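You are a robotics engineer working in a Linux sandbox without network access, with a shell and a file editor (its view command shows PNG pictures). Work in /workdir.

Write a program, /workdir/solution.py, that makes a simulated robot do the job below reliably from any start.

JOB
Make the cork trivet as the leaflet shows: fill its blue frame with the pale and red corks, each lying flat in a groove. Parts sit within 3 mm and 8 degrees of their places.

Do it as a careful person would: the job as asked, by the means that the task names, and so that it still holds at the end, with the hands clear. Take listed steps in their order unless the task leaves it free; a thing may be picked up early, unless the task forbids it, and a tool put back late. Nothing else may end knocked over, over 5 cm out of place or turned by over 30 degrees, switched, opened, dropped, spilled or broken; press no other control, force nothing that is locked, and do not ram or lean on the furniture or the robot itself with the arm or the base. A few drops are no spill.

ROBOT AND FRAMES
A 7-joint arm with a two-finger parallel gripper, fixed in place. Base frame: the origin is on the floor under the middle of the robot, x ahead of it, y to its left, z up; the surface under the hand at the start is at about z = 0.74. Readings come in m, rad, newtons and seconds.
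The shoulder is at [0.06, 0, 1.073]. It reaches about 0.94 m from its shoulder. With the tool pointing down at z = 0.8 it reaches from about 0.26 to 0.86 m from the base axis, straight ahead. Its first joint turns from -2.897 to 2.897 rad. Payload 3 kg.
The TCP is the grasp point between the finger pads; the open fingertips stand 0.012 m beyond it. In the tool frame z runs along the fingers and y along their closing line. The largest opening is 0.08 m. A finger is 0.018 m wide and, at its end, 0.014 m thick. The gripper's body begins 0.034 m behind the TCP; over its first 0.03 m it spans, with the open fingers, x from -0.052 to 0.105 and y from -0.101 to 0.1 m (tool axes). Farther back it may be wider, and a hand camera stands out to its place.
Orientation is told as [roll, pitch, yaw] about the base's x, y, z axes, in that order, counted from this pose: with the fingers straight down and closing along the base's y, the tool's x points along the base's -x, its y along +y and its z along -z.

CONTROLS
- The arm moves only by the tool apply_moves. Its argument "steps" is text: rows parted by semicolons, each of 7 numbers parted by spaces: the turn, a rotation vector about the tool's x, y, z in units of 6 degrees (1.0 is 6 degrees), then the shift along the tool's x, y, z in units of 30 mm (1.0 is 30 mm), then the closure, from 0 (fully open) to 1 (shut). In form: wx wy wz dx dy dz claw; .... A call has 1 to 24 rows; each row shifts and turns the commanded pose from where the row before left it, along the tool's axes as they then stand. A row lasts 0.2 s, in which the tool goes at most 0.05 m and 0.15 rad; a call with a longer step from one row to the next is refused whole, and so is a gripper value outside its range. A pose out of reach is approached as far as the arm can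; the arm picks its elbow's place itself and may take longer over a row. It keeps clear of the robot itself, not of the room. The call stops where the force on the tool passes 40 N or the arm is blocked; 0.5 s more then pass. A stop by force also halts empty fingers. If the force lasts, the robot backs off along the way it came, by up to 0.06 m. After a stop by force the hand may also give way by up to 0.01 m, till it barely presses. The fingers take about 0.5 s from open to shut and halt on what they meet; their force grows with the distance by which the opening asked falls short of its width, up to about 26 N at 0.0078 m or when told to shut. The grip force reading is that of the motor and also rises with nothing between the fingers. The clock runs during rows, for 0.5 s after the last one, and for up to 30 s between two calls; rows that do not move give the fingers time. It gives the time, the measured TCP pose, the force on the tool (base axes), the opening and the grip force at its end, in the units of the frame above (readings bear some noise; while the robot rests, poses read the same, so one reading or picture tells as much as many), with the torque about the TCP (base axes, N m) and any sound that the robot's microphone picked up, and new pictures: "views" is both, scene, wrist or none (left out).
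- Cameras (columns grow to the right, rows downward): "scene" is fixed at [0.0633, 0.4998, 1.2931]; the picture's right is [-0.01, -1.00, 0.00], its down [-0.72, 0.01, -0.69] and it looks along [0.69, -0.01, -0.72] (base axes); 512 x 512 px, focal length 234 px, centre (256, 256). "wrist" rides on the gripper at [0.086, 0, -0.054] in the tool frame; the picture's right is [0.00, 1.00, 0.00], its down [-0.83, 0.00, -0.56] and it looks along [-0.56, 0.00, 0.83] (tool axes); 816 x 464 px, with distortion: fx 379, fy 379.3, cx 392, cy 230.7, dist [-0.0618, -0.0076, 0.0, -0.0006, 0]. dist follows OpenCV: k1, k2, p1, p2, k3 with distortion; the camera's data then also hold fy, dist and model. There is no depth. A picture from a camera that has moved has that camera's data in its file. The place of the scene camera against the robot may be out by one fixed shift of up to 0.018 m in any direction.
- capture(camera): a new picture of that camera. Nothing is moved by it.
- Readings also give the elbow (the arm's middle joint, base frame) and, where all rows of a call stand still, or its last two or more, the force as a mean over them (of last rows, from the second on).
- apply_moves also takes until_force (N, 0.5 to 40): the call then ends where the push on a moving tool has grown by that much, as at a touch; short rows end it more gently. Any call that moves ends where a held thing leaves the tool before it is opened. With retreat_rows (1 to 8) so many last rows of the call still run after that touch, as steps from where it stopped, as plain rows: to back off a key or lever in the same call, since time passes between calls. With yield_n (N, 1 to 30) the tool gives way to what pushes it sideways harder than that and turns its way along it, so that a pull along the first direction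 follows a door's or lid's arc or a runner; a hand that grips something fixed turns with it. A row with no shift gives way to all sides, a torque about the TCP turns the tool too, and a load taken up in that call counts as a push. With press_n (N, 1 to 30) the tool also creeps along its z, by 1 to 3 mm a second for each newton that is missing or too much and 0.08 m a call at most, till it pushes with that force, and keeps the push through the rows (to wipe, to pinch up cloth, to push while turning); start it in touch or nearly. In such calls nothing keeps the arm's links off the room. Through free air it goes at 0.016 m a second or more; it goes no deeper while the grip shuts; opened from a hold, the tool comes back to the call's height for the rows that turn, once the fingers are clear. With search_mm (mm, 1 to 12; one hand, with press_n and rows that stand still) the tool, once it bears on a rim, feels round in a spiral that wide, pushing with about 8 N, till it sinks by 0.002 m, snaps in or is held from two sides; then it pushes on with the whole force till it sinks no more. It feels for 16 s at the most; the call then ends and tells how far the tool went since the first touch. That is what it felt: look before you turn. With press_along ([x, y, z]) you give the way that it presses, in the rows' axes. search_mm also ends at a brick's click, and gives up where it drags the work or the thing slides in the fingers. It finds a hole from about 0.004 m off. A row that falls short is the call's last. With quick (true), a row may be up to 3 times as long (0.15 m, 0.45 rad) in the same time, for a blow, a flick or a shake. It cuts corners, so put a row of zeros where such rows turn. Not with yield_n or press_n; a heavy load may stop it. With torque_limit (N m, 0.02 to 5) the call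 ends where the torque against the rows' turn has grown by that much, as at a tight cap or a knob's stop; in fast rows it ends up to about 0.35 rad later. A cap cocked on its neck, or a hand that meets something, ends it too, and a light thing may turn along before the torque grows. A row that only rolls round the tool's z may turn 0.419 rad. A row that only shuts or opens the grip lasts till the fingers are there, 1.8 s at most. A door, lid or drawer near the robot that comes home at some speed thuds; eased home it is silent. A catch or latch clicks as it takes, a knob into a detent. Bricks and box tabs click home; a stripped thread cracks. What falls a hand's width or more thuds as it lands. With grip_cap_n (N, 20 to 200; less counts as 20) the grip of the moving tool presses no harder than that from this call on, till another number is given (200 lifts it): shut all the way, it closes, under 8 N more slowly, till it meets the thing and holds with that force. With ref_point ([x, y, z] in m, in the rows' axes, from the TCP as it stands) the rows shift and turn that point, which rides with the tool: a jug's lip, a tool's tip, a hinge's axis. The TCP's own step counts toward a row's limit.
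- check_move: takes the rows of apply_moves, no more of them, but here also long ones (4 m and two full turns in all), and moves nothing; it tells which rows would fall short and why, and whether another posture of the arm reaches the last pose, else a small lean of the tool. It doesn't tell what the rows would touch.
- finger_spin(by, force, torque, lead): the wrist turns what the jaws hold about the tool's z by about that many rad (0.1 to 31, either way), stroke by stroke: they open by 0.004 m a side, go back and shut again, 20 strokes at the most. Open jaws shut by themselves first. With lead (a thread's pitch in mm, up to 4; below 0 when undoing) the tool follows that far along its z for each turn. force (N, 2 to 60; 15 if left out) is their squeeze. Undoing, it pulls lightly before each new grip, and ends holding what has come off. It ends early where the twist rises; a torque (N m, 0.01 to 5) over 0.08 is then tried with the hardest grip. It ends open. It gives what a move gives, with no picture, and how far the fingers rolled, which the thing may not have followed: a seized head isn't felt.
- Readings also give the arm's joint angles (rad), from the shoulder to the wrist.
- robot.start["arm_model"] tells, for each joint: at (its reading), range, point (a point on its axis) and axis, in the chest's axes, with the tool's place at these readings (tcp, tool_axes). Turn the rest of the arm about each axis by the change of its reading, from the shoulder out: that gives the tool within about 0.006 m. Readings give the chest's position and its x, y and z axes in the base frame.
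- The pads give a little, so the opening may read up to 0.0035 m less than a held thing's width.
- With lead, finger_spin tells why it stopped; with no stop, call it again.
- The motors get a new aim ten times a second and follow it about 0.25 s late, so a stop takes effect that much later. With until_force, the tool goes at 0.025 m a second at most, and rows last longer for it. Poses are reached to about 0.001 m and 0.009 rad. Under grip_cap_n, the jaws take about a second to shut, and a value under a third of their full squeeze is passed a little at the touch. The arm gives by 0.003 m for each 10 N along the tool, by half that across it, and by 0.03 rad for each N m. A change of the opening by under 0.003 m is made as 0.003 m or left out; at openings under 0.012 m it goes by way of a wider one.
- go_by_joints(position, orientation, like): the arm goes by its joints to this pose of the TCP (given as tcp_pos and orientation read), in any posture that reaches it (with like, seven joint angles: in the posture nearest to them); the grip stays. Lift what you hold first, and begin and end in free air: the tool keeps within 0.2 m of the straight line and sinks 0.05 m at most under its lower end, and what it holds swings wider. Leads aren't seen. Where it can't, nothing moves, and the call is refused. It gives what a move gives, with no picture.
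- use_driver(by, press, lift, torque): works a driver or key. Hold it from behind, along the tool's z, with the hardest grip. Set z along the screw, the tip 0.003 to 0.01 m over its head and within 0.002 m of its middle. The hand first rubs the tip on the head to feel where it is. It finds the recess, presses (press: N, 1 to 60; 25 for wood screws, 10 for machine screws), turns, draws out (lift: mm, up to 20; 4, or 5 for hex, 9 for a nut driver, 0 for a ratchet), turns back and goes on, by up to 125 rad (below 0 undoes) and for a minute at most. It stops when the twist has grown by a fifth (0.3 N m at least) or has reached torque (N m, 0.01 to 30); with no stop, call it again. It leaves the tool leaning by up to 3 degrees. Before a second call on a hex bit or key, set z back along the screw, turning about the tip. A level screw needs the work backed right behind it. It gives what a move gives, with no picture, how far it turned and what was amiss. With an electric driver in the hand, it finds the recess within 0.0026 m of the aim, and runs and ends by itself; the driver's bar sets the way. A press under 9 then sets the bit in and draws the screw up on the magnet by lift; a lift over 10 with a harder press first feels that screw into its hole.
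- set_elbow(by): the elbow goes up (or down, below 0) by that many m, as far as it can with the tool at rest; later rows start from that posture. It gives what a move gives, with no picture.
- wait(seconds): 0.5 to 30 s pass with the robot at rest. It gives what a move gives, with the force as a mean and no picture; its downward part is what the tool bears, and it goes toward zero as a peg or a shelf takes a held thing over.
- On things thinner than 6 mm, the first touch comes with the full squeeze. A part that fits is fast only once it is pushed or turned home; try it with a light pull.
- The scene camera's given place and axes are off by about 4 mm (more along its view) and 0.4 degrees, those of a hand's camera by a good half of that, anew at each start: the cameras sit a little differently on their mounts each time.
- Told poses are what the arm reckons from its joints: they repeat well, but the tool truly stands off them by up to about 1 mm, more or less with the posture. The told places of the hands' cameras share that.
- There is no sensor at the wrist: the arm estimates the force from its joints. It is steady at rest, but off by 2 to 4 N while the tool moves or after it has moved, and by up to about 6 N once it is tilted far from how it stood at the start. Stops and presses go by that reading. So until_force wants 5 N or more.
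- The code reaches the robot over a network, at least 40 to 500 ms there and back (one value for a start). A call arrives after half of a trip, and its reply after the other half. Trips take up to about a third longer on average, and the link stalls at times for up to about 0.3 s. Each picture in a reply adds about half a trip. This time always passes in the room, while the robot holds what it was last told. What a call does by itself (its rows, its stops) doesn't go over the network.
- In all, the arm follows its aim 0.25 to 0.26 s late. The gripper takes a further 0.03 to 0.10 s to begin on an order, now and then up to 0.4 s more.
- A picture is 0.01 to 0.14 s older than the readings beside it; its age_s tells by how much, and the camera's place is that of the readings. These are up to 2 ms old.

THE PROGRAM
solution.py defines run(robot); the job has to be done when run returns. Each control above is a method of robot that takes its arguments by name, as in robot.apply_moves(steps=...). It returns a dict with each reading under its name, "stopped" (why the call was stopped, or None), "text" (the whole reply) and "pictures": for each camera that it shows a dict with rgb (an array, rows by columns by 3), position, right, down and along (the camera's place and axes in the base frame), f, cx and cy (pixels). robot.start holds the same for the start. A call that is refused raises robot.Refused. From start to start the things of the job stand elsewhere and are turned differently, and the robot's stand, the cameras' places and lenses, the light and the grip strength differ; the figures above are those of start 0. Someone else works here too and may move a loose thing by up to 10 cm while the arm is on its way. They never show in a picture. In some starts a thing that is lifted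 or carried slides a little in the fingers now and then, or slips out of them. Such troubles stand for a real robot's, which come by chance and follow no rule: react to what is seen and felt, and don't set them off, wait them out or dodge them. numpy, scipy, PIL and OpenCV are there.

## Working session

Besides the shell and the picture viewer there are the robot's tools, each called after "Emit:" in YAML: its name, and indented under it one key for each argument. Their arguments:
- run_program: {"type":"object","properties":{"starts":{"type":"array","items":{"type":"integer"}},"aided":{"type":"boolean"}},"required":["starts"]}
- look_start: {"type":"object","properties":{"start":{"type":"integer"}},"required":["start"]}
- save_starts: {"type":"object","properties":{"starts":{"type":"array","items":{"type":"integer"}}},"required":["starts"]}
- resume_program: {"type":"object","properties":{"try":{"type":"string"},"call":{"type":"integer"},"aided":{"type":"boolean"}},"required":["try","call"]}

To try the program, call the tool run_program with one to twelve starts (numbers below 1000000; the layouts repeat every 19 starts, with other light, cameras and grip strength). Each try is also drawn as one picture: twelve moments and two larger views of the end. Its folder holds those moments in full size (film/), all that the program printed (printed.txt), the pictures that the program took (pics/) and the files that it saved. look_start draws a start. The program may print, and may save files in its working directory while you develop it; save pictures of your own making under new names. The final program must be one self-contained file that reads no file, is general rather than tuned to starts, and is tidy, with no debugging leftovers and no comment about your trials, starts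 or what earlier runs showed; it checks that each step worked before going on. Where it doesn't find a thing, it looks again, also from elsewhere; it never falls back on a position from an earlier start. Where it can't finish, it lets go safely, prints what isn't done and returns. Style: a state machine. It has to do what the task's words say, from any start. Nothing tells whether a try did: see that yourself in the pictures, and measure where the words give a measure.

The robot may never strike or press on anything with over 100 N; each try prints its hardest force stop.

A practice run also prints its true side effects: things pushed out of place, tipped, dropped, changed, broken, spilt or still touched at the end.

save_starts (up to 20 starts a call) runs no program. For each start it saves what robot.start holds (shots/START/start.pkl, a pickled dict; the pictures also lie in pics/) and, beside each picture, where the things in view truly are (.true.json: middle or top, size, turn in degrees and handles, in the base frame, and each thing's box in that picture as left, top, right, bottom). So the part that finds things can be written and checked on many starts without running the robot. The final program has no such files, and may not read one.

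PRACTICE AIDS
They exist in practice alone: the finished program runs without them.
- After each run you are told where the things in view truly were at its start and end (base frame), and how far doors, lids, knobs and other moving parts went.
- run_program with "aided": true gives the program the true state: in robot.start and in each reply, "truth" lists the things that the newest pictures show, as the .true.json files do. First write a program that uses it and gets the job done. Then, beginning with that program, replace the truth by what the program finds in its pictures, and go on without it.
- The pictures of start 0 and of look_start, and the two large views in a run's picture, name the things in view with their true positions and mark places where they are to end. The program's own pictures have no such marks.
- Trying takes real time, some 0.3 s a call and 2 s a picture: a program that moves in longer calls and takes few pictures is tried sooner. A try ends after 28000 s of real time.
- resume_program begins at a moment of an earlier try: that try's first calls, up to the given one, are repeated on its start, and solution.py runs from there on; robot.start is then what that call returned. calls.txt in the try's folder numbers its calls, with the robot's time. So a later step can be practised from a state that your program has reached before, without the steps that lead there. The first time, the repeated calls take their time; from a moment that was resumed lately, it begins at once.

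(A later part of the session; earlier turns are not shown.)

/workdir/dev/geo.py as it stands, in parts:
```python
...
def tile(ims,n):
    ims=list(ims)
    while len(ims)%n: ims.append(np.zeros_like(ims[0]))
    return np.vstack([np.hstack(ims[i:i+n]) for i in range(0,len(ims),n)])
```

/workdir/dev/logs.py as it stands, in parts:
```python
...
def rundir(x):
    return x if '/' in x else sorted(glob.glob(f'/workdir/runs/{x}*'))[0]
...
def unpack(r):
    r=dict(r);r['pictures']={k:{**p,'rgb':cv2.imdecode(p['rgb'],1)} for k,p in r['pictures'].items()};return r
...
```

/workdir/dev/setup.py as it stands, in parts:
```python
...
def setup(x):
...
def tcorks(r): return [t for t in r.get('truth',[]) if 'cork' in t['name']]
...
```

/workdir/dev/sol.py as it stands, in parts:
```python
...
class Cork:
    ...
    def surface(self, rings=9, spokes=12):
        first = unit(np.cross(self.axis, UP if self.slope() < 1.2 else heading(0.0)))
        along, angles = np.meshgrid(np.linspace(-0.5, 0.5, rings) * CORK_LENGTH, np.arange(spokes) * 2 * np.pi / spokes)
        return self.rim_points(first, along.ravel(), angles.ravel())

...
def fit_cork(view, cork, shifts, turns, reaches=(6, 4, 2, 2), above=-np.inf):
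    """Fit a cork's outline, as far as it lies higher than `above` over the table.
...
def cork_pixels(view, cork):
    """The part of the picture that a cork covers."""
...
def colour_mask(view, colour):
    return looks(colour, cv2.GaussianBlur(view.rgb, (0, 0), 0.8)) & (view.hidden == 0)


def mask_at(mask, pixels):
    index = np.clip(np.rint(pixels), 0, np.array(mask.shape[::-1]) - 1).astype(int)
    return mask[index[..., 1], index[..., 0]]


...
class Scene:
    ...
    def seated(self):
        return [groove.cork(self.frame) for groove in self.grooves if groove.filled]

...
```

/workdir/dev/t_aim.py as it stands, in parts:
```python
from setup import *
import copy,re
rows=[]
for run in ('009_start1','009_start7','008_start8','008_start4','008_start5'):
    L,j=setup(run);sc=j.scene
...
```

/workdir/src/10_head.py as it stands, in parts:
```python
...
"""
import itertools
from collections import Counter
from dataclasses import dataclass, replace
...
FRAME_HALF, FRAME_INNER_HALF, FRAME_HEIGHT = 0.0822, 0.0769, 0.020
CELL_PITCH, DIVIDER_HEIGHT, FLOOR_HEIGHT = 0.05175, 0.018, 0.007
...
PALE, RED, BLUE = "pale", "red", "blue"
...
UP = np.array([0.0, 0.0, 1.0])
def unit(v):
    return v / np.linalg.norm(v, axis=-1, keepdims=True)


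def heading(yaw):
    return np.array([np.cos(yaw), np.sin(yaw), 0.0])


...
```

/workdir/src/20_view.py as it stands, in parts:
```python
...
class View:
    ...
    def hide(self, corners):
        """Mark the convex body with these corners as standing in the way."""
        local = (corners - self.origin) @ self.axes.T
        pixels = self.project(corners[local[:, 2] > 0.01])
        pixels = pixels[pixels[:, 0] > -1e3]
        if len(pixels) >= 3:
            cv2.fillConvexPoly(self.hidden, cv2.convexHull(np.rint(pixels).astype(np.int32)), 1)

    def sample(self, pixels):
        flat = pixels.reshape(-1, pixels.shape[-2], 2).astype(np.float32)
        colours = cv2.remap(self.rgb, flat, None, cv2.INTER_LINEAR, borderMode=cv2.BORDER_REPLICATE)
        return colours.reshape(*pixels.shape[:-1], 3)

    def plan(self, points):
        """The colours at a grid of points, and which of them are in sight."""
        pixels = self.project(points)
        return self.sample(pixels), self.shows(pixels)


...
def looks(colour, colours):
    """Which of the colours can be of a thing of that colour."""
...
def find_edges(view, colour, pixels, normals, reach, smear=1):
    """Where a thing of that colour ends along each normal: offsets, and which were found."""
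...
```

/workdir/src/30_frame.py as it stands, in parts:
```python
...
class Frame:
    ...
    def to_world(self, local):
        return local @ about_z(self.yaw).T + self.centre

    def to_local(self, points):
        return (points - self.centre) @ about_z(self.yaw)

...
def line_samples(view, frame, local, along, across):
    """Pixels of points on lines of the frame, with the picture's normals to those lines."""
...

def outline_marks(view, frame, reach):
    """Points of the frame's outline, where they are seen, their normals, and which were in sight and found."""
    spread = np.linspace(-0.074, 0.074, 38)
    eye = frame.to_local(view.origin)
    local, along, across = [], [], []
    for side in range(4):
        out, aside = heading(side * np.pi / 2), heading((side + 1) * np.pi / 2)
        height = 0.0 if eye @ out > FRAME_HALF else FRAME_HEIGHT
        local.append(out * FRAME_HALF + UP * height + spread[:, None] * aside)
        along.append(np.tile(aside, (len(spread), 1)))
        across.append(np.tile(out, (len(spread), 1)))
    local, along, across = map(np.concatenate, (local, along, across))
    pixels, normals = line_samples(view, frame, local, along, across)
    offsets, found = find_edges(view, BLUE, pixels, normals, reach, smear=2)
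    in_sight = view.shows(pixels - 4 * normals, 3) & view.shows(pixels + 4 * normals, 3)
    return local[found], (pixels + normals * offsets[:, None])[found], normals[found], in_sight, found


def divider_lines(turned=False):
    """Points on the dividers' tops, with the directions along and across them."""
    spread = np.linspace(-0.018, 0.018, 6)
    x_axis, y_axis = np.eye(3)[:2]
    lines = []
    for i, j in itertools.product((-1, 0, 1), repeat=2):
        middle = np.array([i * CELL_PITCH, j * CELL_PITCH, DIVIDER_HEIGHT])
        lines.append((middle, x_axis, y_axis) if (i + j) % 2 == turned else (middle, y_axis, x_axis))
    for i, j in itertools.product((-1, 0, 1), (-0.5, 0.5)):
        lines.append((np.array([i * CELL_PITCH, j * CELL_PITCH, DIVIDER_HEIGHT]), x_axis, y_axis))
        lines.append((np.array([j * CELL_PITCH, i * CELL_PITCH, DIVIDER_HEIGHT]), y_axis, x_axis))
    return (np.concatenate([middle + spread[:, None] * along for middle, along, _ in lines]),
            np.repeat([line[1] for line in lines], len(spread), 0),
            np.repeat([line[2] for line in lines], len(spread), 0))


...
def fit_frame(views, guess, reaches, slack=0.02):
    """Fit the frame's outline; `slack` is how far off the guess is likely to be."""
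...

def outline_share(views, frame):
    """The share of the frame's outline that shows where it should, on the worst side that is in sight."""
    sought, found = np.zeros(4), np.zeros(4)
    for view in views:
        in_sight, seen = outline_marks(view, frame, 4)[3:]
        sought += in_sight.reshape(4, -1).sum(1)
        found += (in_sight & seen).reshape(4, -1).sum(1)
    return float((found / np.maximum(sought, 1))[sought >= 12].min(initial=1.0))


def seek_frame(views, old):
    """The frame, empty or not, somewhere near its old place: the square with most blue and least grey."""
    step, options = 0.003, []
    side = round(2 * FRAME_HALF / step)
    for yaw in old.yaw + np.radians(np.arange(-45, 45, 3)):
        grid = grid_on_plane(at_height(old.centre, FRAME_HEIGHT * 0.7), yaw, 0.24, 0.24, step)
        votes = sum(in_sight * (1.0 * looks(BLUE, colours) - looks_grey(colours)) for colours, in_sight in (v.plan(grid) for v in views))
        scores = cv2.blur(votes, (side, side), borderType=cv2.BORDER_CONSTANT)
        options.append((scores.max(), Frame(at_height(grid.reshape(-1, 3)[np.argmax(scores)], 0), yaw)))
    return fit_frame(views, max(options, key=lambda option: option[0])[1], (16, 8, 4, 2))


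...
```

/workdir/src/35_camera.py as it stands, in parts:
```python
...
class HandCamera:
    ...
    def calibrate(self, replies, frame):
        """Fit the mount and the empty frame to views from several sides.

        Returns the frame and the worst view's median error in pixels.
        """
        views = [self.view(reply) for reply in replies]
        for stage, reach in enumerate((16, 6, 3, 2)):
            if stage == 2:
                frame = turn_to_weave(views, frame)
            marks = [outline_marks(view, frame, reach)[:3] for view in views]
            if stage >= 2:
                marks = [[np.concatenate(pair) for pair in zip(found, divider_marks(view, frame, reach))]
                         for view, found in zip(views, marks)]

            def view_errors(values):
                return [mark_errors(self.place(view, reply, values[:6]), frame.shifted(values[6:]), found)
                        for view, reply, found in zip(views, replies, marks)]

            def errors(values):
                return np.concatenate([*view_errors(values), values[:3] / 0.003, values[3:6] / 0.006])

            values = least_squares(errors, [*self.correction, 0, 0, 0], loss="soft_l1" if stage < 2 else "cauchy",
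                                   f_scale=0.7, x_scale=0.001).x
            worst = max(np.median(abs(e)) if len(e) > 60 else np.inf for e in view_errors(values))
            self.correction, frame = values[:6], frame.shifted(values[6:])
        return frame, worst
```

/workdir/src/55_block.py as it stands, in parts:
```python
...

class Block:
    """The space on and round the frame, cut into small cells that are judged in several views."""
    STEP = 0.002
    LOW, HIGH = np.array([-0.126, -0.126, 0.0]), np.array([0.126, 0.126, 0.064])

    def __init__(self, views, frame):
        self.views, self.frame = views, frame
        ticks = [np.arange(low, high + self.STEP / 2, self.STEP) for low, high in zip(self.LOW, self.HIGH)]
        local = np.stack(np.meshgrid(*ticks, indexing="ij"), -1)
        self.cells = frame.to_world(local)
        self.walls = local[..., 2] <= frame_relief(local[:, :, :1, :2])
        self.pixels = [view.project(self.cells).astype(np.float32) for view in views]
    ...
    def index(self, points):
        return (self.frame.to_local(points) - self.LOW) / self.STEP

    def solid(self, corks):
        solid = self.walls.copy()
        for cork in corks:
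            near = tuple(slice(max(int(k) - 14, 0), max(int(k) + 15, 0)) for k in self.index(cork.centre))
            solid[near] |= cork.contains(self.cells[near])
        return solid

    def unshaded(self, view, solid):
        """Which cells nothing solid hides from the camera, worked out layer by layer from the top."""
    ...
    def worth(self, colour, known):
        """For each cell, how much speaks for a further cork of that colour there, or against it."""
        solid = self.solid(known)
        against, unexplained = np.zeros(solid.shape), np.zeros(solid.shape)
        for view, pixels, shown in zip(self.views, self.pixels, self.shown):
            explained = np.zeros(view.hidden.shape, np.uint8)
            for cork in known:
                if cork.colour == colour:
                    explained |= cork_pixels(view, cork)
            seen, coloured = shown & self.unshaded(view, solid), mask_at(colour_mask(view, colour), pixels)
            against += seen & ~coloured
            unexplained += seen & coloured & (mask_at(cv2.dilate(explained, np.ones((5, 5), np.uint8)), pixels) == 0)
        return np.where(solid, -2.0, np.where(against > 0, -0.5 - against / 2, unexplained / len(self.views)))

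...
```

```bash
cd /workdir && python3 - <<'EOF'
def sub(path,a,b,n=1):
    s=open(path).read();assert s.count(a)>=1,(path,a);open(path,'w').write(s.replace(a,b,n))
s=open('src/30_frame.py').read()
a=s.index('def outline_marks(');b=s.index('def divider_lines(')
s=s[:a]+'''def outline_lines(view, frame):
    """Points of the frame's outline as that view has it, with the directions along it and outwards."""
    spread = np.linspace(-0.074, 0.074, 38)
    eye = frame.to_local(view.origin)
    local, along, across = [], [], []
    for side in range(4):
        out, aside = heading(side * np.pi / 2), heading((side + 1) * np.pi / 2)
        height = 0.0 if eye @ out > FRAME_HALF else FRAME_HEIGHT
        local.append(out * FRAME_HALF + UP * height + spread[:, None] * aside)
        along.append(np.tile(aside, (len(spread), 1)))
        across.append(np.tile(out, (len(spread), 1)))
    return map(np.concatenate, (local, along, across))


def outline_marks(view, frame, reach):
    """Points of the frame's outline, where they are seen, and their normals."""
    local, along, across = outline_lines(view, frame)
    pixels, normals = line_samples(view, frame, local, along, across)
    offsets, good = find_edges(view, BLUE, pixels, normals, reach, smear=2)
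    return local[good], (pixels + normals * offsets[:, None])[good], normals[good]


'''+s[b:]
a=s.index('def outline_share(');b=s.index('def seek_frame(')
s=s[:a]+'''def outline_share(views, frame):
    """The share of the frame's outline that has blue inside and none outside, on the worst side in sight."""
    sought, found = np.zeros(4), np.zeros(4)
    for view in views:
        local, _, across = outline_lines(view, frame)
        colours, in_sight = view.plan(frame.to_world(np.array([local - 0.0027 * across, local + 0.004 * across])))
        inner, outer = looks(BLUE, cv2.blur(colours, (3, 1)))
        sought += in_sight.all(0).reshape(4, -1).sum(1)
        found += (in_sight.all(0) & inner & ~outer).reshape(4, -1).sum(1)
    return float((found[sought >= 10] / sought[sought >= 10]).min(initial=1.0))


'''+s[b:]
open('src/30_frame.py','w').write(s)
sub('src/35_camera.py','outline_marks(view, frame, reach)[:3] for','outline_marks(view, frame, reach) for')
sub('src/10_head.py','import itertools\n','import copy\nimport itertools\n')
sub('src/20_view.py','''    def sample(self''','''    def without(self, bodies):
        """A copy of the view in which these bodies are hidden, too."""
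        view = copy.copy(self)
        view.hidden = self.hidden.copy()
        for corners in bodies:
            view.hide(corners)
        return view

    def sample(self''')
sub('src/55_block.py','''class Block:''','''def fit_seat(views, seated, neighbours):
    """Try a cork in its groove, lying flat and propped on a divider at one end.

    Returns how well the flat one agrees with the views, how well the better propped one does, and that one.
    """
    views = [view.without(other.surface(2, 16) for other in neighbours
                          if np.linalg.norm(other.centre - view.origin) < np.linalg.norm(seated.centre - view.origin))
             for view in views]

    def fit(guess, play):
        shifts = [play * seated.axis, 0.0007 * np.cross(UP, seated.axis)]
        corks, agrees, _ = zip(*(fit_cork(view, guess, shifts, 0.02 * UP, (8, 5, 3, 2), DIVIDER_HEIGHT + 0.0005) for view in views))
        return float(np.mean(agrees)), replace(guess, centre=np.mean([cork.centre for cork in corks], 0))

    propped = [fit(Cork(seated.colour, seated.centre + 0.0025 * way + 0.0055 * UP, unit(way + 0.27 * UP)), 0.002)
               for way in (seated.axis, -seated.axis)]
    return fit(seated, 0.001)[0], *max(propped, key=lambda result: result[0])


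class Block:''')
sub('src/55_block.py','''        against, unexplained = np.zeros(solid.shape), np.zeros(solid.shape)
        for view, pixels, shown in zip(self.views, self.pixels, self.shown):
            explained = np.zeros(view.hidden.shape, np.uint8)
            for cork in known:
                if cork.colour == colour:
                    explained |= cork_pixels(view, cork)
            seen, coloured = shown & self.unshaded(view, solid), mask_at(colour_mask(view, colour), pixels)
            against += seen & ~coloured
            unexplained += seen & coloured & (mask_at(cv2.dilate(explained, np.ones((5, 5), np.uint8)), pixels) == 0)
        return np.where(solid, -2.0, np.where(against > 0, -0.5 - against / 2, unexplained / len(self.views)))''','''        against, support = np.zeros(solid.shape), np.zeros(solid.shape)
        for view, pixels, shown in zip(self.views, self.pixels, self.shown):
            seen = shown & self.unshaded(view, solid)
            may_hide = unexplained(view, RED if colour == PALE else PALE, known)
            against += seen & ~mask_at(colour_mask(view, colour), pixels) * np.where(mask_at(may_hide, pixels), 0.01, 1)
            support += seen & mask_at(unexplained(view, colour, known), pixels)
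        return np.where(solid, -2.0, np.where(against > 0, -0.5 - against / 2, support / len(self.views)))'''.replace("against += seen & ~mask_at(colour_mask(view, colour), pixels) * np.where(mask_at(may_hide, pixels), 0.01, 1)","against += seen & ~mask_at(colour_mask(view, colour) | may_hide, pixels)"))
sub('src/55_block.py','''class Block:''','''def unexplained(view, colour, known):
    """The pixels of that colour which none of the known corks accounts for."""
    explained = np.zeros(view.hidden.shape, np.uint8)
    for cork in known:
        if cork.colour == colour:
            explained |= cork_pixels(view, cork)
    return colour_mask(view, colour) & (cv2.dilate(explained, np.ones((5, 5), np.uint8)) == 0)


class Block:''')
sub('src/55_block.py','np.array([-0.126, -0.126, 0.0]), np.array([0.126, 0.126, 0.064])','np.array([-0.136, -0.136, 0.0]), np.array([0.136, 0.136, 0.064])')
EOF
dev/build.sh; cd dev; python3 t_side.py | head -3 | cut -c1-260; cat > t_seat.py <<'EOF'
from setup import *
import copy,re
rows=[];R3=[]
for run in ('009_start1','009_start7','008_start8','008_start4','008_start5'):
    L,j=setup(run);sc=j.scene
    I=[int(m.group(1)) for l in open(rundir(run)+'/trace.txt') if (m:=re.match(r'\[(\d+)\] lay',l))]
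    def state(c,r):
        t=min(tcorks(r),key=lambda t:np.linalg.norm(c.centre-t['centre']));e=np.linalg.norm(c.centre-t['centre'])
        return ('FLAT' if '008' in run else '?') if e>.015 else 'FLAT' if t['centre'][2]<.7595 else 'PROP'
    for k,i in enumerate(I):
        i+=2;r=unpack(L[i][2]);v=j.view(r);g=sc.grooves[k]
        f=S.fit_frame([v.without(x.cork(sc.frame).surface(2,16) for x in sc.grooves[:k+1])],sc.frame,(6,3,2),slack=.001);c=g.cork(f)
        a,b,_=S.fit_seat([v],c,[x.cork(f) for x in sc.grooves[:k]])
        rows.append((state(c,r),a-b,a,b,'S' if r['finger_gap']<.04 else 'E'))
    J=[i for i,x in enumerate(L) if x[2]['pictures'] and i>9 and abs(x[2]['tcp_pos'][2]-.886)<.003]
    for k in range(0,len(J)-2,3):
        V=[j.view(unpack(L[i][2])) for i in J[k:k+3]];n=sum(i<J[k] for i in I);f=S.seek_frame(V,sc.frame)
        for m,g in enumerate(sc.grooves):
            c=g.cork(f);a,b,_=S.fit_seat(V,c,[x.cork(f) for x in sc.grooves[:n] if x is not g])
            R3.append((state(c,L[J[k+1]][2]) if m<n else 'EMPTY',a-b,a,b,f'{run[-1]}/{J[k]}/{m}'))
for R in (rows,R3):
  for st in ('PROP','?','FLAT','EMPTY'):
    X=sorted([r for r in R if r[0]==st],key=lambda r:{'FLAT':r[1],'EMPTY':-max(r[2:4])}.get(st,-r[1]))
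    print(st,len(X),' '.join(f'{x[2]:.2f}/{x[3]:.2f}:{x[4]}' for x in X[:10]), 'min flat',min([x[2] for x in X],default=0))
EOF
python3 t_seat.py
```

```text
008_start8 {'aim': array([0.  , 0.09, 0.56, 0.75, 0.77, 0.82]), 'grip': array([0.  , 0.07, 0.64, 0.68, 0.68, 0.78]), 'lay': array([0.  , 0.  , 0.25, 0.46, 0.61, 0.64])} moved [0.   0.   0.08 0.11] seek [[0.9, 1.0], [1.1, 0.5], [0.7, 0.0], [0.6, 0.5], [1.0, 0.3
008_start4 {'aim': array([0.  , 0.75, 0.77, 0.81, 0.81, 0.81]), 'grip': array([0.  , 0.  , 0.  , 0.04, 0.16, 0.77]), 'lay': array([0.  , 0.  , 0.27, 0.38, 0.57, 0.61])} moved [0.   0.   0.03 0.04] seek [[0.4, 1.0], [0.1, 0.3], [0.3, 0.0], [0.4, 0.5], [0.1, 0.2
008_start5 {'aim': array([0.  , 0.33, 0.55, 0.73, 0.75, 0.77]), 'grip': array([0.  , 0.04, 0.54, 1.  , 1.  , 1.  ]), 'lay': array([0.  , 0.07, 0.21, 0.42, 0.52, 0.63])} moved [0.   0.   0.03 0.12] seek [[0.7, 1.0], [0.5, 1.0], [27.1, 0.9], [1.6, 0.9], [0.4, 0.
PROP 10 0.75/0.79:S 0.53/0.90:S 0.28/0.76:E 0.28/0.79:E 0.47/1.00:S 0.25/0.81:E 0.25/0.81:E 0.25/0.92:E 0.28/1.00:E 0.25/1.00:E min flat 0.25
? 5 0.97/0.41:E 0.72/0.45:E 0.31/0.77:E 0.38/0.86:E 0.22/1.00:E min flat 0.21875
FLAT 64 0.78/0.79:S 0.89/0.79:S 0.69/0.58:E 0.69/0.55:E 0.92/0.77:S 0.72/0.54:E 0.72/0.54:E 0.97/0.79:S 0.86/0.67:S 0.75/0.54:E min flat 0.6875
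EMPTY 0  min flat 0
PROP 33 0.90/0.58:1/69/1 0.84/0.62:1/90/1 0.60/0.71:1/157/11 0.60/0.73:1/190/11 0.53/0.73:1/169/11 0.35/0.63:7/194/7 0.33/0.62:7/169/7 0.64/0.95:1/111/7 0.64/0.99:1/90/7 0.31/0.66:7/182/7 min flat 0.2795893719806763
? 27 0.99/0.58:7/194/10 1.00/0.61:7/182/10 1.00/0.62:1/133/10 1.00/0.65:1/145/10 1.00/0.66:1/157/10 1.00/0.66:7/156/10 0.96/0.63:1/190/10 0.83/0.51:7/182/11 1.00/0.70:7/169/10 0.83/0.53:7/194/11 min flat 0.3085748792270531
FLAT 178 0.46/0.51:7/182/6 0.46/0.50:7/156/6 0.47/0.48:7/169/6 0.46/0.46:7/194/6 0.42/0.38:1/145/7 0.42/0.35:1/190/1 0.43/0.34:1/169/7 0.44/0.34:1/169/8 0.40/0.30:1/157/8 0.42/0.32:1/157/7 min flat 0.40277777777777773
EMPTY 176 0.28/0.36:7/182/14 0.28/0.35:7/194/14 0.00/0.02:1/157/16 0.01/0.00:1/169/14 0.01/0.00:1/190/14 0.00/0.01:1/169/16 0.00/0.00:1/27/2 0.00/0.00:1/27/3 0.00/0.00:1/27/4 0.00/0.00:1/27/5 min flat 0.0
```

```bash
cd /workdir && ls -la . src dev && wc -l src/* && cat src/10_head.py src/20_view.py src/30_frame.py
```

```text
.:
total 104
drwxr-xr-x  9 agent agent  4096 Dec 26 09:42 .
drwxr-xr-x 22 root  root   4096 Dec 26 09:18 ..
drwxr-xr-x  2 agent agent  4096 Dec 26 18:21 dev
drwxr-xr-x  2 agent agent  4096 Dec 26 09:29 my
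drwxr-xr-x  2 agent agent  4096 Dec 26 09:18 pics
drwxr-xr-x 24 agent agent  4096 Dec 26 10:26 runs
drwxr-xr-x 41 agent agent  4096 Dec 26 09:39 shots
-rw-r--r--  1 agent agent 68118 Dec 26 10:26 solution.py
drwxr-xr-x  2 agent agent  4096 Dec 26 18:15 src
drwxr-xr-x  3 agent agent  4096 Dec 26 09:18 start0

dev:
total 184
drwxr-xr-x 2 agent agent  4096 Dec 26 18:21 .
drwxr-xr-x 9 agent agent  4096 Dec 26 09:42 ..
-rwxr-xr-x 1 agent agent    58 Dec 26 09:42 build.sh
-rw-r--r-- 1 agent agent 23029 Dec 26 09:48 corks.pkl
-rwxr-xr-x 1 agent agent   170 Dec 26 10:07 deploy.sh
-rw-r--r-- 1 agent agent  1704 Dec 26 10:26 faults1.py
-rw-r--r-- 1 agent agent  3982 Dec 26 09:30 fitframe.py
-rw-r--r-- 1 agent agent  1621 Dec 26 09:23 geo.py
-rw-r--r-- 1 agent agent  1648 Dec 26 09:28 leaf.py
-rw-r--r-- 1 agent agent  1377 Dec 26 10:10 logs.py
-rw-r--r-- 1 agent agent  1365 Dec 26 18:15 setup.py
-rw-r--r-- 1 agent agent 73431 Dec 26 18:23 sol.py
-rw-r--r-- 1 agent agent  6801 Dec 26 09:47 survey.pkl
-rw-r--r-- 1 agent agent  2454 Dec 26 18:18 t_aim.py
-rw-r--r-- 1 agent agent  1430 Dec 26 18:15 t_block.py
-rw-r--r-- 1 agent agent  1545 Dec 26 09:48 t_corks.py
-rw-r--r-- 1 agent agent  1863 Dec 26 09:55 t_plan.py
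-rw-r--r-- 1 agent agent  1632 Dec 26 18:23 t_seat.py
-rw-r--r-- 1 agent agent  2200 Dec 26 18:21 t_side.py
-rw-r--r-- 1 agent agent  1781 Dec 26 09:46 t_survey.py
-rw-r--r-- 1 agent agent  2237 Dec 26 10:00 t_x.py
-rw-r--r-- 1 agent agent   687 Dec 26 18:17 t_zoom.py
-rw-r--r-- 1 agent agent  1129 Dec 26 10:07 wrap.py

src:
total 96
drwxr-xr-x 2 agent agent  4096 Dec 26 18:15 .
drwxr-xr-x 9 agent agent  4096 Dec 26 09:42 ..
-rw-r--r-- 1 agent agent  1676 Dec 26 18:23 10_head.py
-rw-r--r-- 1 agent agent  6015 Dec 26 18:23 20_view.py
-rw-r--r-- 1 agent agent  8025 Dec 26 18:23 30_frame.py
-rw-r--r-- 1 agent agent  3837 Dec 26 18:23 35_camera.py
-rw-r--r-- 1 agent agent  6983 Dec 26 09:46 40_room.py
-rw-r--r-- 1 agent agent  9177 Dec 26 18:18 50_corks.py
-rw-r--r-- 1 agent agent  5515 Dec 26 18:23 55_block.py
-rw-r--r-- 1 agent agent  5699 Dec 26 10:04 60_arm.py
-rw-r--r-- 1 agent agent 12191 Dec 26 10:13 70_plan.py
-rw-r--r-- 1 agent agent 14313 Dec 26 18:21 80_job.py
   59 src/10_head.py
  126 src/20_view.py
  158 src/30_frame.py
   83 src/35_camera.py
  145 src/40_room.py
  176 src/50_corks.py
   98 src/55_block.py
  123 src/60_arm.py
  225 src/70_plan.py
  305 src/80_job.py
 1498 total
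"""Make the cork trivet: lay ten pale and eight red corks in the blue frame, in the leaflet's order.

The program is a state machine (class Job).  Lengths are in metres, angles in radians, and places
in the robot's base frame unless a name says otherwise.
"""
import copy
import itertools
from collections import Counter
from dataclasses import dataclass, replace

import cv2
import numpy as np
from scipy.ndimage import gaussian_filter1d, map_coordinates
from scipy.optimize import least_squares
from scipy.spatial.transform import Rotation

# The parts
TABLE_Z = 0.74
CORK_RADIUS, CORK_LENGTH, CORK_CHAMFER = 0.011, 0.047, 0.0012
FRAME_HALF, FRAME_INNER_HALF, FRAME_HEIGHT = 0.0822, 0.0769, 0.020
CELL_PITCH, DIVIDER_HEIGHT, FLOOR_HEIGHT = 0.05175, 0.018, 0.007
LEAFLET_WIDTH, LEAFLET_HEIGHT = 0.42, 0.297
PALE, RED, BLUE = "pale", "red", "blue"

# The hand
FULL_OPENING, TIP_BEYOND_TCP = 0.08, 0.012
FINGERS_DOWN = np.diag([-1.0, 1.0, -1.0])
UP = np.array([0.0, 0.0, 1.0])


def unit(v):
    return v / np.linalg.norm(v, axis=-1, keepdims=True)


def heading(yaw):
    return np.array([np.cos(yaw), np.sin(yaw), 0.0])


def yaw_of(v):
    return float(np.arctan2(v[1], v[0]))


def about_z(yaw):
    return np.column_stack([heading(yaw), heading(yaw + np.pi / 2), UP])


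def wrap(angle, period=2 * np.pi):
    return (angle + period / 2) % period - period / 2


def at_height(point, height):
    """The point over `point` that lies `height` above the table."""
    return np.array([point[0], point[1], TABLE_Z + height])


def measured_pose(reply):
    return np.array(reply["tcp_pos"], float), Rotation.from_euler("xyz", reply["orientation"]).as_matrix() @ FINGERS_DOWN


# ---------------------------------------------------------------------------------- pictures

class View:
    """A picture with its camera's place, and its colours as measured against the grey table."""

    def __init__(self, picture, white=1.0):
        self.rgb = (picture["rgb"] / np.asarray(white)).astype(np.float32)
        self.origin = np.array(picture["position"], float)
        self.axes = np.array([picture[k] for k in ("right", "down", "along")], float)
        self.focal = np.array([picture["f"], picture.get("fy", picture["f"])], float)
        self.centre = np.array([picture["cx"], picture["cy"]], float)
        self.dist = np.array(picture.get("dist", np.zeros(5)), float)
        self.size = np.array(self.rgb.shape[1::-1])
        self.hidden = np.zeros(self.rgb.shape[:2], np.uint8)

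    def project(self, points):
        """Pixels of points; far outside the picture for points that the lens cannot show."""
        local = (points - self.origin) @ self.axes.T
        x, y = np.moveaxis(local[..., :2] / np.maximum(local[..., 2:], 1e-6), -1, 0)
        k1, k2, p1, p2, k3 = self.dist
        r2 = np.minimum(x * x + y * y, 3.0)
        gain = 1 + r2 * (k1 + r2 * (k2 + r2 * k3))
        bent = np.stack([x * gain + 2 * p1 * x * y + p2 * (r2 + 2 * x * x),
                         y * gain + p1 * (r2 + 2 * y * y) + 2 * p2 * x * y], -1)
        return np.where((r2 < 3.0)[..., None], bent * self.focal + self.centre, -1e4)

    def rays(self, pixels):
        matrix = np.array([[self.focal[0], 0, self.centre[0]], [0, self.focal[1], self.centre[1]], [0, 0, 1]])
        flat = cv2.undistortPoints(np.array(pixels, float).reshape(-1, 1, 2), matrix, self.dist).reshape(-1, 2)
        return unit(np.column_stack([flat, np.ones(len(flat))]) @ self.axes)

    def shows(self, pixels, border=2):
        """Which pixels lie in the picture and are not hidden."""
        inside = np.all((pixels >= border) & (pixels < self.size - 1 - border), -1)
        index = np.where(inside[..., None], np.rint(pixels), 0).astype(int)
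        return inside & (self.hidden[index[..., 1], index[..., 0]] == 0)

    def hide(self, corners):
        """Mark the convex body with these corners as standing in the way."""
        local = (corners - self.origin) @ self.axes.T
        pixels = self.project(corners[local[:, 2] > 0.01])
        pixels = pixels[pixels[:, 0] > -1e3]
        if len(pixels) >= 3:
            cv2.fillConvexPoly(self.hidden, cv2.convexHull(np.rint(pixels).astype(np.int32)), 1)

    def without(self, bodies):
        """A copy of the view in which these bodies are hidden, too."""
        view = copy.copy(self)
        view.hidden = self.hidden.copy()
        for corners in bodies:
            view.hide(corners)
        return view

    def sample(self, pixels):
        flat = pixels.reshape(-1, pixels.shape[-2], 2).astype(np.float32)
        colours = cv2.remap(self.rgb, flat, None, cv2.INTER_LINEAR, borderMode=cv2.BORDER_REPLICATE)
        return colours.reshape(*pixels.shape[:-1], 3)

    def plan(self, points):
        """The colours at a grid of points, and which of them are in sight."""
        pixels = self.project(points)
        return self.sample(pixels), self.shows(pixels)


def grid_on_plane(centre, yaw, half_x, half_y, step):
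    """A level grid of points round `centre`: columns run along `yaw`, rows to its left."""
    xs, ys = np.arange(-half_x, half_x + step / 2, step), np.arange(-half_y, half_y + step / 2, step)
    return centre + xs[None, :, None] * heading(yaw) + ys[:, None, None] * heading(yaw + np.pi / 2)


def tints(colours):
    """Log ratios of red to green and of green to blue, which do not depend on brightness."""
    logs = np.log(colours + 4.0)
    return logs[..., 0] - logs[..., 1], logs[..., 1] - logs[..., 2]


def looks(colour, colours):
    """Which of the colours can be of a thing of that colour."""
    rg, gb = tints(colours)
    if colour == BLUE:
        return (rg < -0.2) & (rg + gb < -0.32)
    if colour == RED:
        return (rg > 0.48) & (gb < 0.15)
    return (rg + gb > 0.33) & (gb > 0.17) & (rg > 0.03) & (rg < 0.48)


def looks_grey(colours):
    rg, gb = tints(colours)
    return (abs(rg) < 0.075) & (abs(gb) < 0.085)


def strength(colour, colours):
    """A linear measure of that colour, which falls most steeply at the edge of such a thing."""
    red, green, blue = np.moveaxis(colours, -1, 0)
    return {BLUE: blue - red, RED: red - green, PALE: red - blue}[colour]


def profiles(view, pixels, normals, reach, smear=1):
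    """Colours along the normals through the pixels, with the offsets and which lines are in sight."""
    offsets = np.arange(-reach - 3, reach + 3.01, 0.5)
    sideways = normals[:, ::-1] * [-1, 1]
    lines = pixels[:, None] + normals[:, None] * offsets[:, None]
    colours = np.mean([view.sample(lines + k * sideways[:, None]) for k in range(-smear, smear + 1)], 0)
    return offsets, colours, view.shows(lines)


def peaks(offsets, response):
    """Offset (to a fraction of a step), index and height of each row's highest inner value."""
    rows = np.arange(len(response))
    index = np.argmax(response[:, 6:-6], 1) + 6
    before, top, after = (response[rows, index + k] for k in (-1, 0, 1))
    shift = 0.5 * (before - after) / np.minimum(before - 2 * top + after, -1e-6)
    is_peak = (top >= before) & (top >= after)
    return offsets[index] + 0.5 * np.clip(shift, -1, 1), index, np.where(is_peak, top, 0.0)


def find_edges(view, colour, pixels, normals, reach, smear=1):
    """Where a thing of that colour ends along each normal: offsets, and which were found."""
    offsets, colours, in_sight = profiles(view, pixels, normals, reach, smear)
    fall = -gaussian_filter1d(strength(colour, colours), 2, order=1, axis=1)
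    found, index, height = peaks(offsets, fall * in_sight)
    rows = np.arange(len(pixels))
    good = (height > 0.8) & in_sight[rows, index - 5] & in_sight[rows, index + 5]
    return found, good & looks(colour, colours[rows, index - 5])


# --------------------------------------------------------------------------------- the frame

@dataclass
class Frame:
    """The frame's place.  Pale grooves run along its x axis, red ones along its y axis."""
    centre: np.ndarray
    yaw: float

    def to_world(self, local):
        return local @ about_z(self.yaw).T + self.centre

    def to_local(self, points):
        return (points - self.centre) @ about_z(self.yaw)

    def shifted(self, change):
        return Frame(self.centre + [change[0], change[1], 0], self.yaw + change[2])

    def distance(self, points):
        """Level distance from the frame's outline, below zero inside it."""
        over = abs(self.to_local(points)[..., :2]) - FRAME_HALF
        return np.linalg.norm(np.maximum(over, 0), axis=-1) + np.minimum(over.max(-1), 0)


def frame_relief(local):
    """Height of the empty frame over places given in its own axes."""
    cell = np.clip(np.rint(local / CELL_PITCH), -1, 1)
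    x, y = np.moveaxis(abs(local - cell * CELL_PITCH), -1, 0)
    across = np.where(cell.sum(-1) % 2 == 0, y, x)
    on_divider = (across < 0.0011) | (np.maximum(x, y) > CELL_PITCH / 2 - 0.0011)
    rim = abs(local).max(-1)
    return np.select([rim > FRAME_HALF, rim > FRAME_INNER_HALF, on_divider], [0.0, FRAME_HEIGHT, DIVIDER_HEIGHT], FLOOR_HEIGHT)


def spot_frames(view, around, half):
    """Frames that blue patches of the right size and shape suggest, the best first."""
    step = 0.003
    grid = grid_on_plane(at_height(around, FRAME_HEIGHT * 0.7), 0.0, half, half, step)
    colours, in_sight = view.plan(grid)
    blue = (looks(BLUE, colours) & in_sight).astype(np.uint8)
    blue = cv2.morphologyEx(blue, cv2.MORPH_CLOSE, np.ones((3, 3), np.uint8))
    spots = []
    for outline in cv2.findContours(blue, cv2.RETR_EXTERNAL, cv2.CHAIN_APPROX_SIMPLE)[0]:
        (column, row), sides, turn = cv2.minAreaRect(outline)
        sides = np.array(sides) * step
        if sides.min() > 0.05 and 0.12 < sides.max() < 0.24:
            misfit = abs(sides - 2 * FRAME_HALF).sum() + 0.2 * (1 - cv2.contourArea(cv2.convexHull(outline)) * step ** 2 / sides.prod())
            spots.append((misfit, Frame(at_height(grid[0, 0] + [column * step, row * step, 0], 0), np.radians(turn))))
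    return sorted(spots, key=lambda spot: spot[0])


def line_samples(view, frame, local, along, across):
    """Pixels of points on lines of the frame, with the picture's normals to those lines."""
    pixels = view.project(frame.to_world(local))
    tangents = view.project(frame.to_world(local + 0.001 * along)) - pixels
    outward = view.project(frame.to_world(local + 0.001 * across)) - pixels
    normals = unit(tangents[:, ::-1] * [-1, 1] + 1e-9)
    return pixels, normals * np.where((normals * outward).sum(1) < 0, -1, 1)[:, None]


def outline_lines(view, frame):
    """Points of the frame's outline as that view has it, with the directions along it and outwards."""
    spread = np.linspace(-0.074, 0.074, 38)
    eye = frame.to_local(view.origin)
    local, along, across = [], [], []
    for side in range(4):
        out, aside = heading(side * np.pi / 2), heading((side + 1) * np.pi / 2)
        height = 0.0 if eye @ out > FRAME_HALF else FRAME_HEIGHT
        local.append(out * FRAME_HALF + UP * height + spread[:, None] * aside)
        along.append(np.tile(aside, (len(spread), 1)))
        across.append(np.tile(out, (len(spread), 1)))
    return map(np.concatenate, (local, along, across))


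def outline_marks(view, frame, reach):
    """Points of the frame's outline, where they are seen, and their normals."""
    local, along, across = outline_lines(view, frame)
    pixels, normals = line_samples(view, frame, local, along, across)
    offsets, good = find_edges(view, BLUE, pixels, normals, reach, smear=2)
    return local[good], (pixels + normals * offsets[:, None])[good], normals[good]


def divider_lines(turned=False):
    """Points on the dividers' tops, with the directions along and across them."""
    spread = np.linspace(-0.018, 0.018, 6)
    x_axis, y_axis = np.eye(3)[:2]
    lines = []
    for i, j in itertools.product((-1, 0, 1), repeat=2):
        middle = np.array([i * CELL_PITCH, j * CELL_PITCH, DIVIDER_HEIGHT])
        lines.append((middle, x_axis, y_axis) if (i + j) % 2 == turned else (middle, y_axis, x_axis))
    for i, j in itertools.product((-1, 0, 1), (-0.5, 0.5)):
        lines.append((np.array([i * CELL_PITCH, j * CELL_PITCH, DIVIDER_HEIGHT]), x_axis, y_axis))
        lines.append((np.array([j * CELL_PITCH, i * CELL_PITCH, DIVIDER_HEIGHT]), y_axis, x_axis))
    return (np.concatenate([middle + spread[:, None] * along for middle, along, _ in lines]),
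            np.repeat([line[1] for line in lines], len(spread), 0),
            np.repeat([line[2] for line in lines], len(spread), 0))


def divider_marks(view, frame, reach):
    """Points of the dividers' bright tops, where they are seen, their normals and their brightness."""
    local, along, across = divider_lines()
    pixels, normals = line_samples(view, frame, local, along, across)
    offsets, colours, in_sight = profiles(view, pixels, normals, reach, smear=3)
    ridge = -gaussian_filter1d(np.log(colours.mean(2) + 4), 1.6, order=2, axis=1)
    found, _, height = peaks(offsets, ridge)
    good = in_sight.all(1) & (height > 0.004) & looks(BLUE, colours[:, 0]) & looks(BLUE, colours[:, -1])
    return local[good], (pixels + normals * found[:, None])[good], normals[good], height[good]


def mark_errors(view, frame, marks):
    local, pixels, normals = marks[:3]
    return ((view.project(frame.to_world(local)) - pixels) * normals).sum(1)


def fit_frame(views, guess, reaches, slack=0.02):
    """Fit the frame's outline; `slack` is how far off the guess is likely to be."""
    change = np.zeros(3)
    for reach in reaches:
        marks = [outline_marks(view, guess.shifted(change), reach) for view in views]

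        def errors(values):
            return np.concatenate([*(mark_errors(view, guess.shifted(values), found) for view, found in zip(views, marks)),
                                   values / [slack, slack, slack / FRAME_HALF]])

        change = least_squares(errors, change, loss="soft_l1", x_scale=0.001).x
    return guess.shifted(change)


def outline_share(views, frame):
    """The share of the frame's outline that has blue inside and none outside, on the worst side in sight."""
    sought, found = np.zeros(4), np.zeros(4)
    for view in views:
        local, _, across = outline_lines(view, frame)
        colours, in_sight = view.plan(frame.to_world(np.array([local - 0.0027 * across, local + 0.004 * across])))
        inner, outer = looks(BLUE, cv2.blur(colours, (3, 1)))
        sought += in_sight.all(0).reshape(4, -1).sum(1)
        found += (in_sight.all(0) & inner & ~outer).reshape(4, -1).sum(1)
    return float((found[sought >= 10] / sought[sought >= 10]).min(initial=1.0))


def seek_frame(views, old):
    """The frame, empty or not, somewhere near its old place: the square with most blue and least grey."""
    step, options = 0.003, []
    side = round(2 * FRAME_HALF / step)
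    for yaw in old.yaw + np.radians(np.arange(-45, 45, 3)):
        grid = grid_on_plane(at_height(old.centre, FRAME_HEIGHT * 0.7), yaw, 0.24, 0.24, step)
        votes = sum(in_sight * (1.0 * looks(BLUE, colours) - looks_grey(colours)) for colours, in_sight in (v.plan(grid) for v in views))
        scores = cv2.blur(votes, (side, side), borderType=cv2.BORDER_CONSTANT)
        options.append((scores.max(), Frame(at_height(grid.reshape(-1, 3)[np.argmax(scores)], 0), yaw)))
    return fit_frame(views, max(options, key=lambda option: option[0])[1], (16, 8, 4, 2))


def turn_to_weave(views, frame):
    """Of the two ways that a square outline allows, the frame whose dividers show in the views."""
    options = [frame, frame.shifted([0, 0, np.pi / 2])]
    scores = [sum(np.minimum(divider_marks(view, option, 2)[3], 0.03).sum() for view in views) for option in options]
    return options[int(np.argmax(scores))]
```

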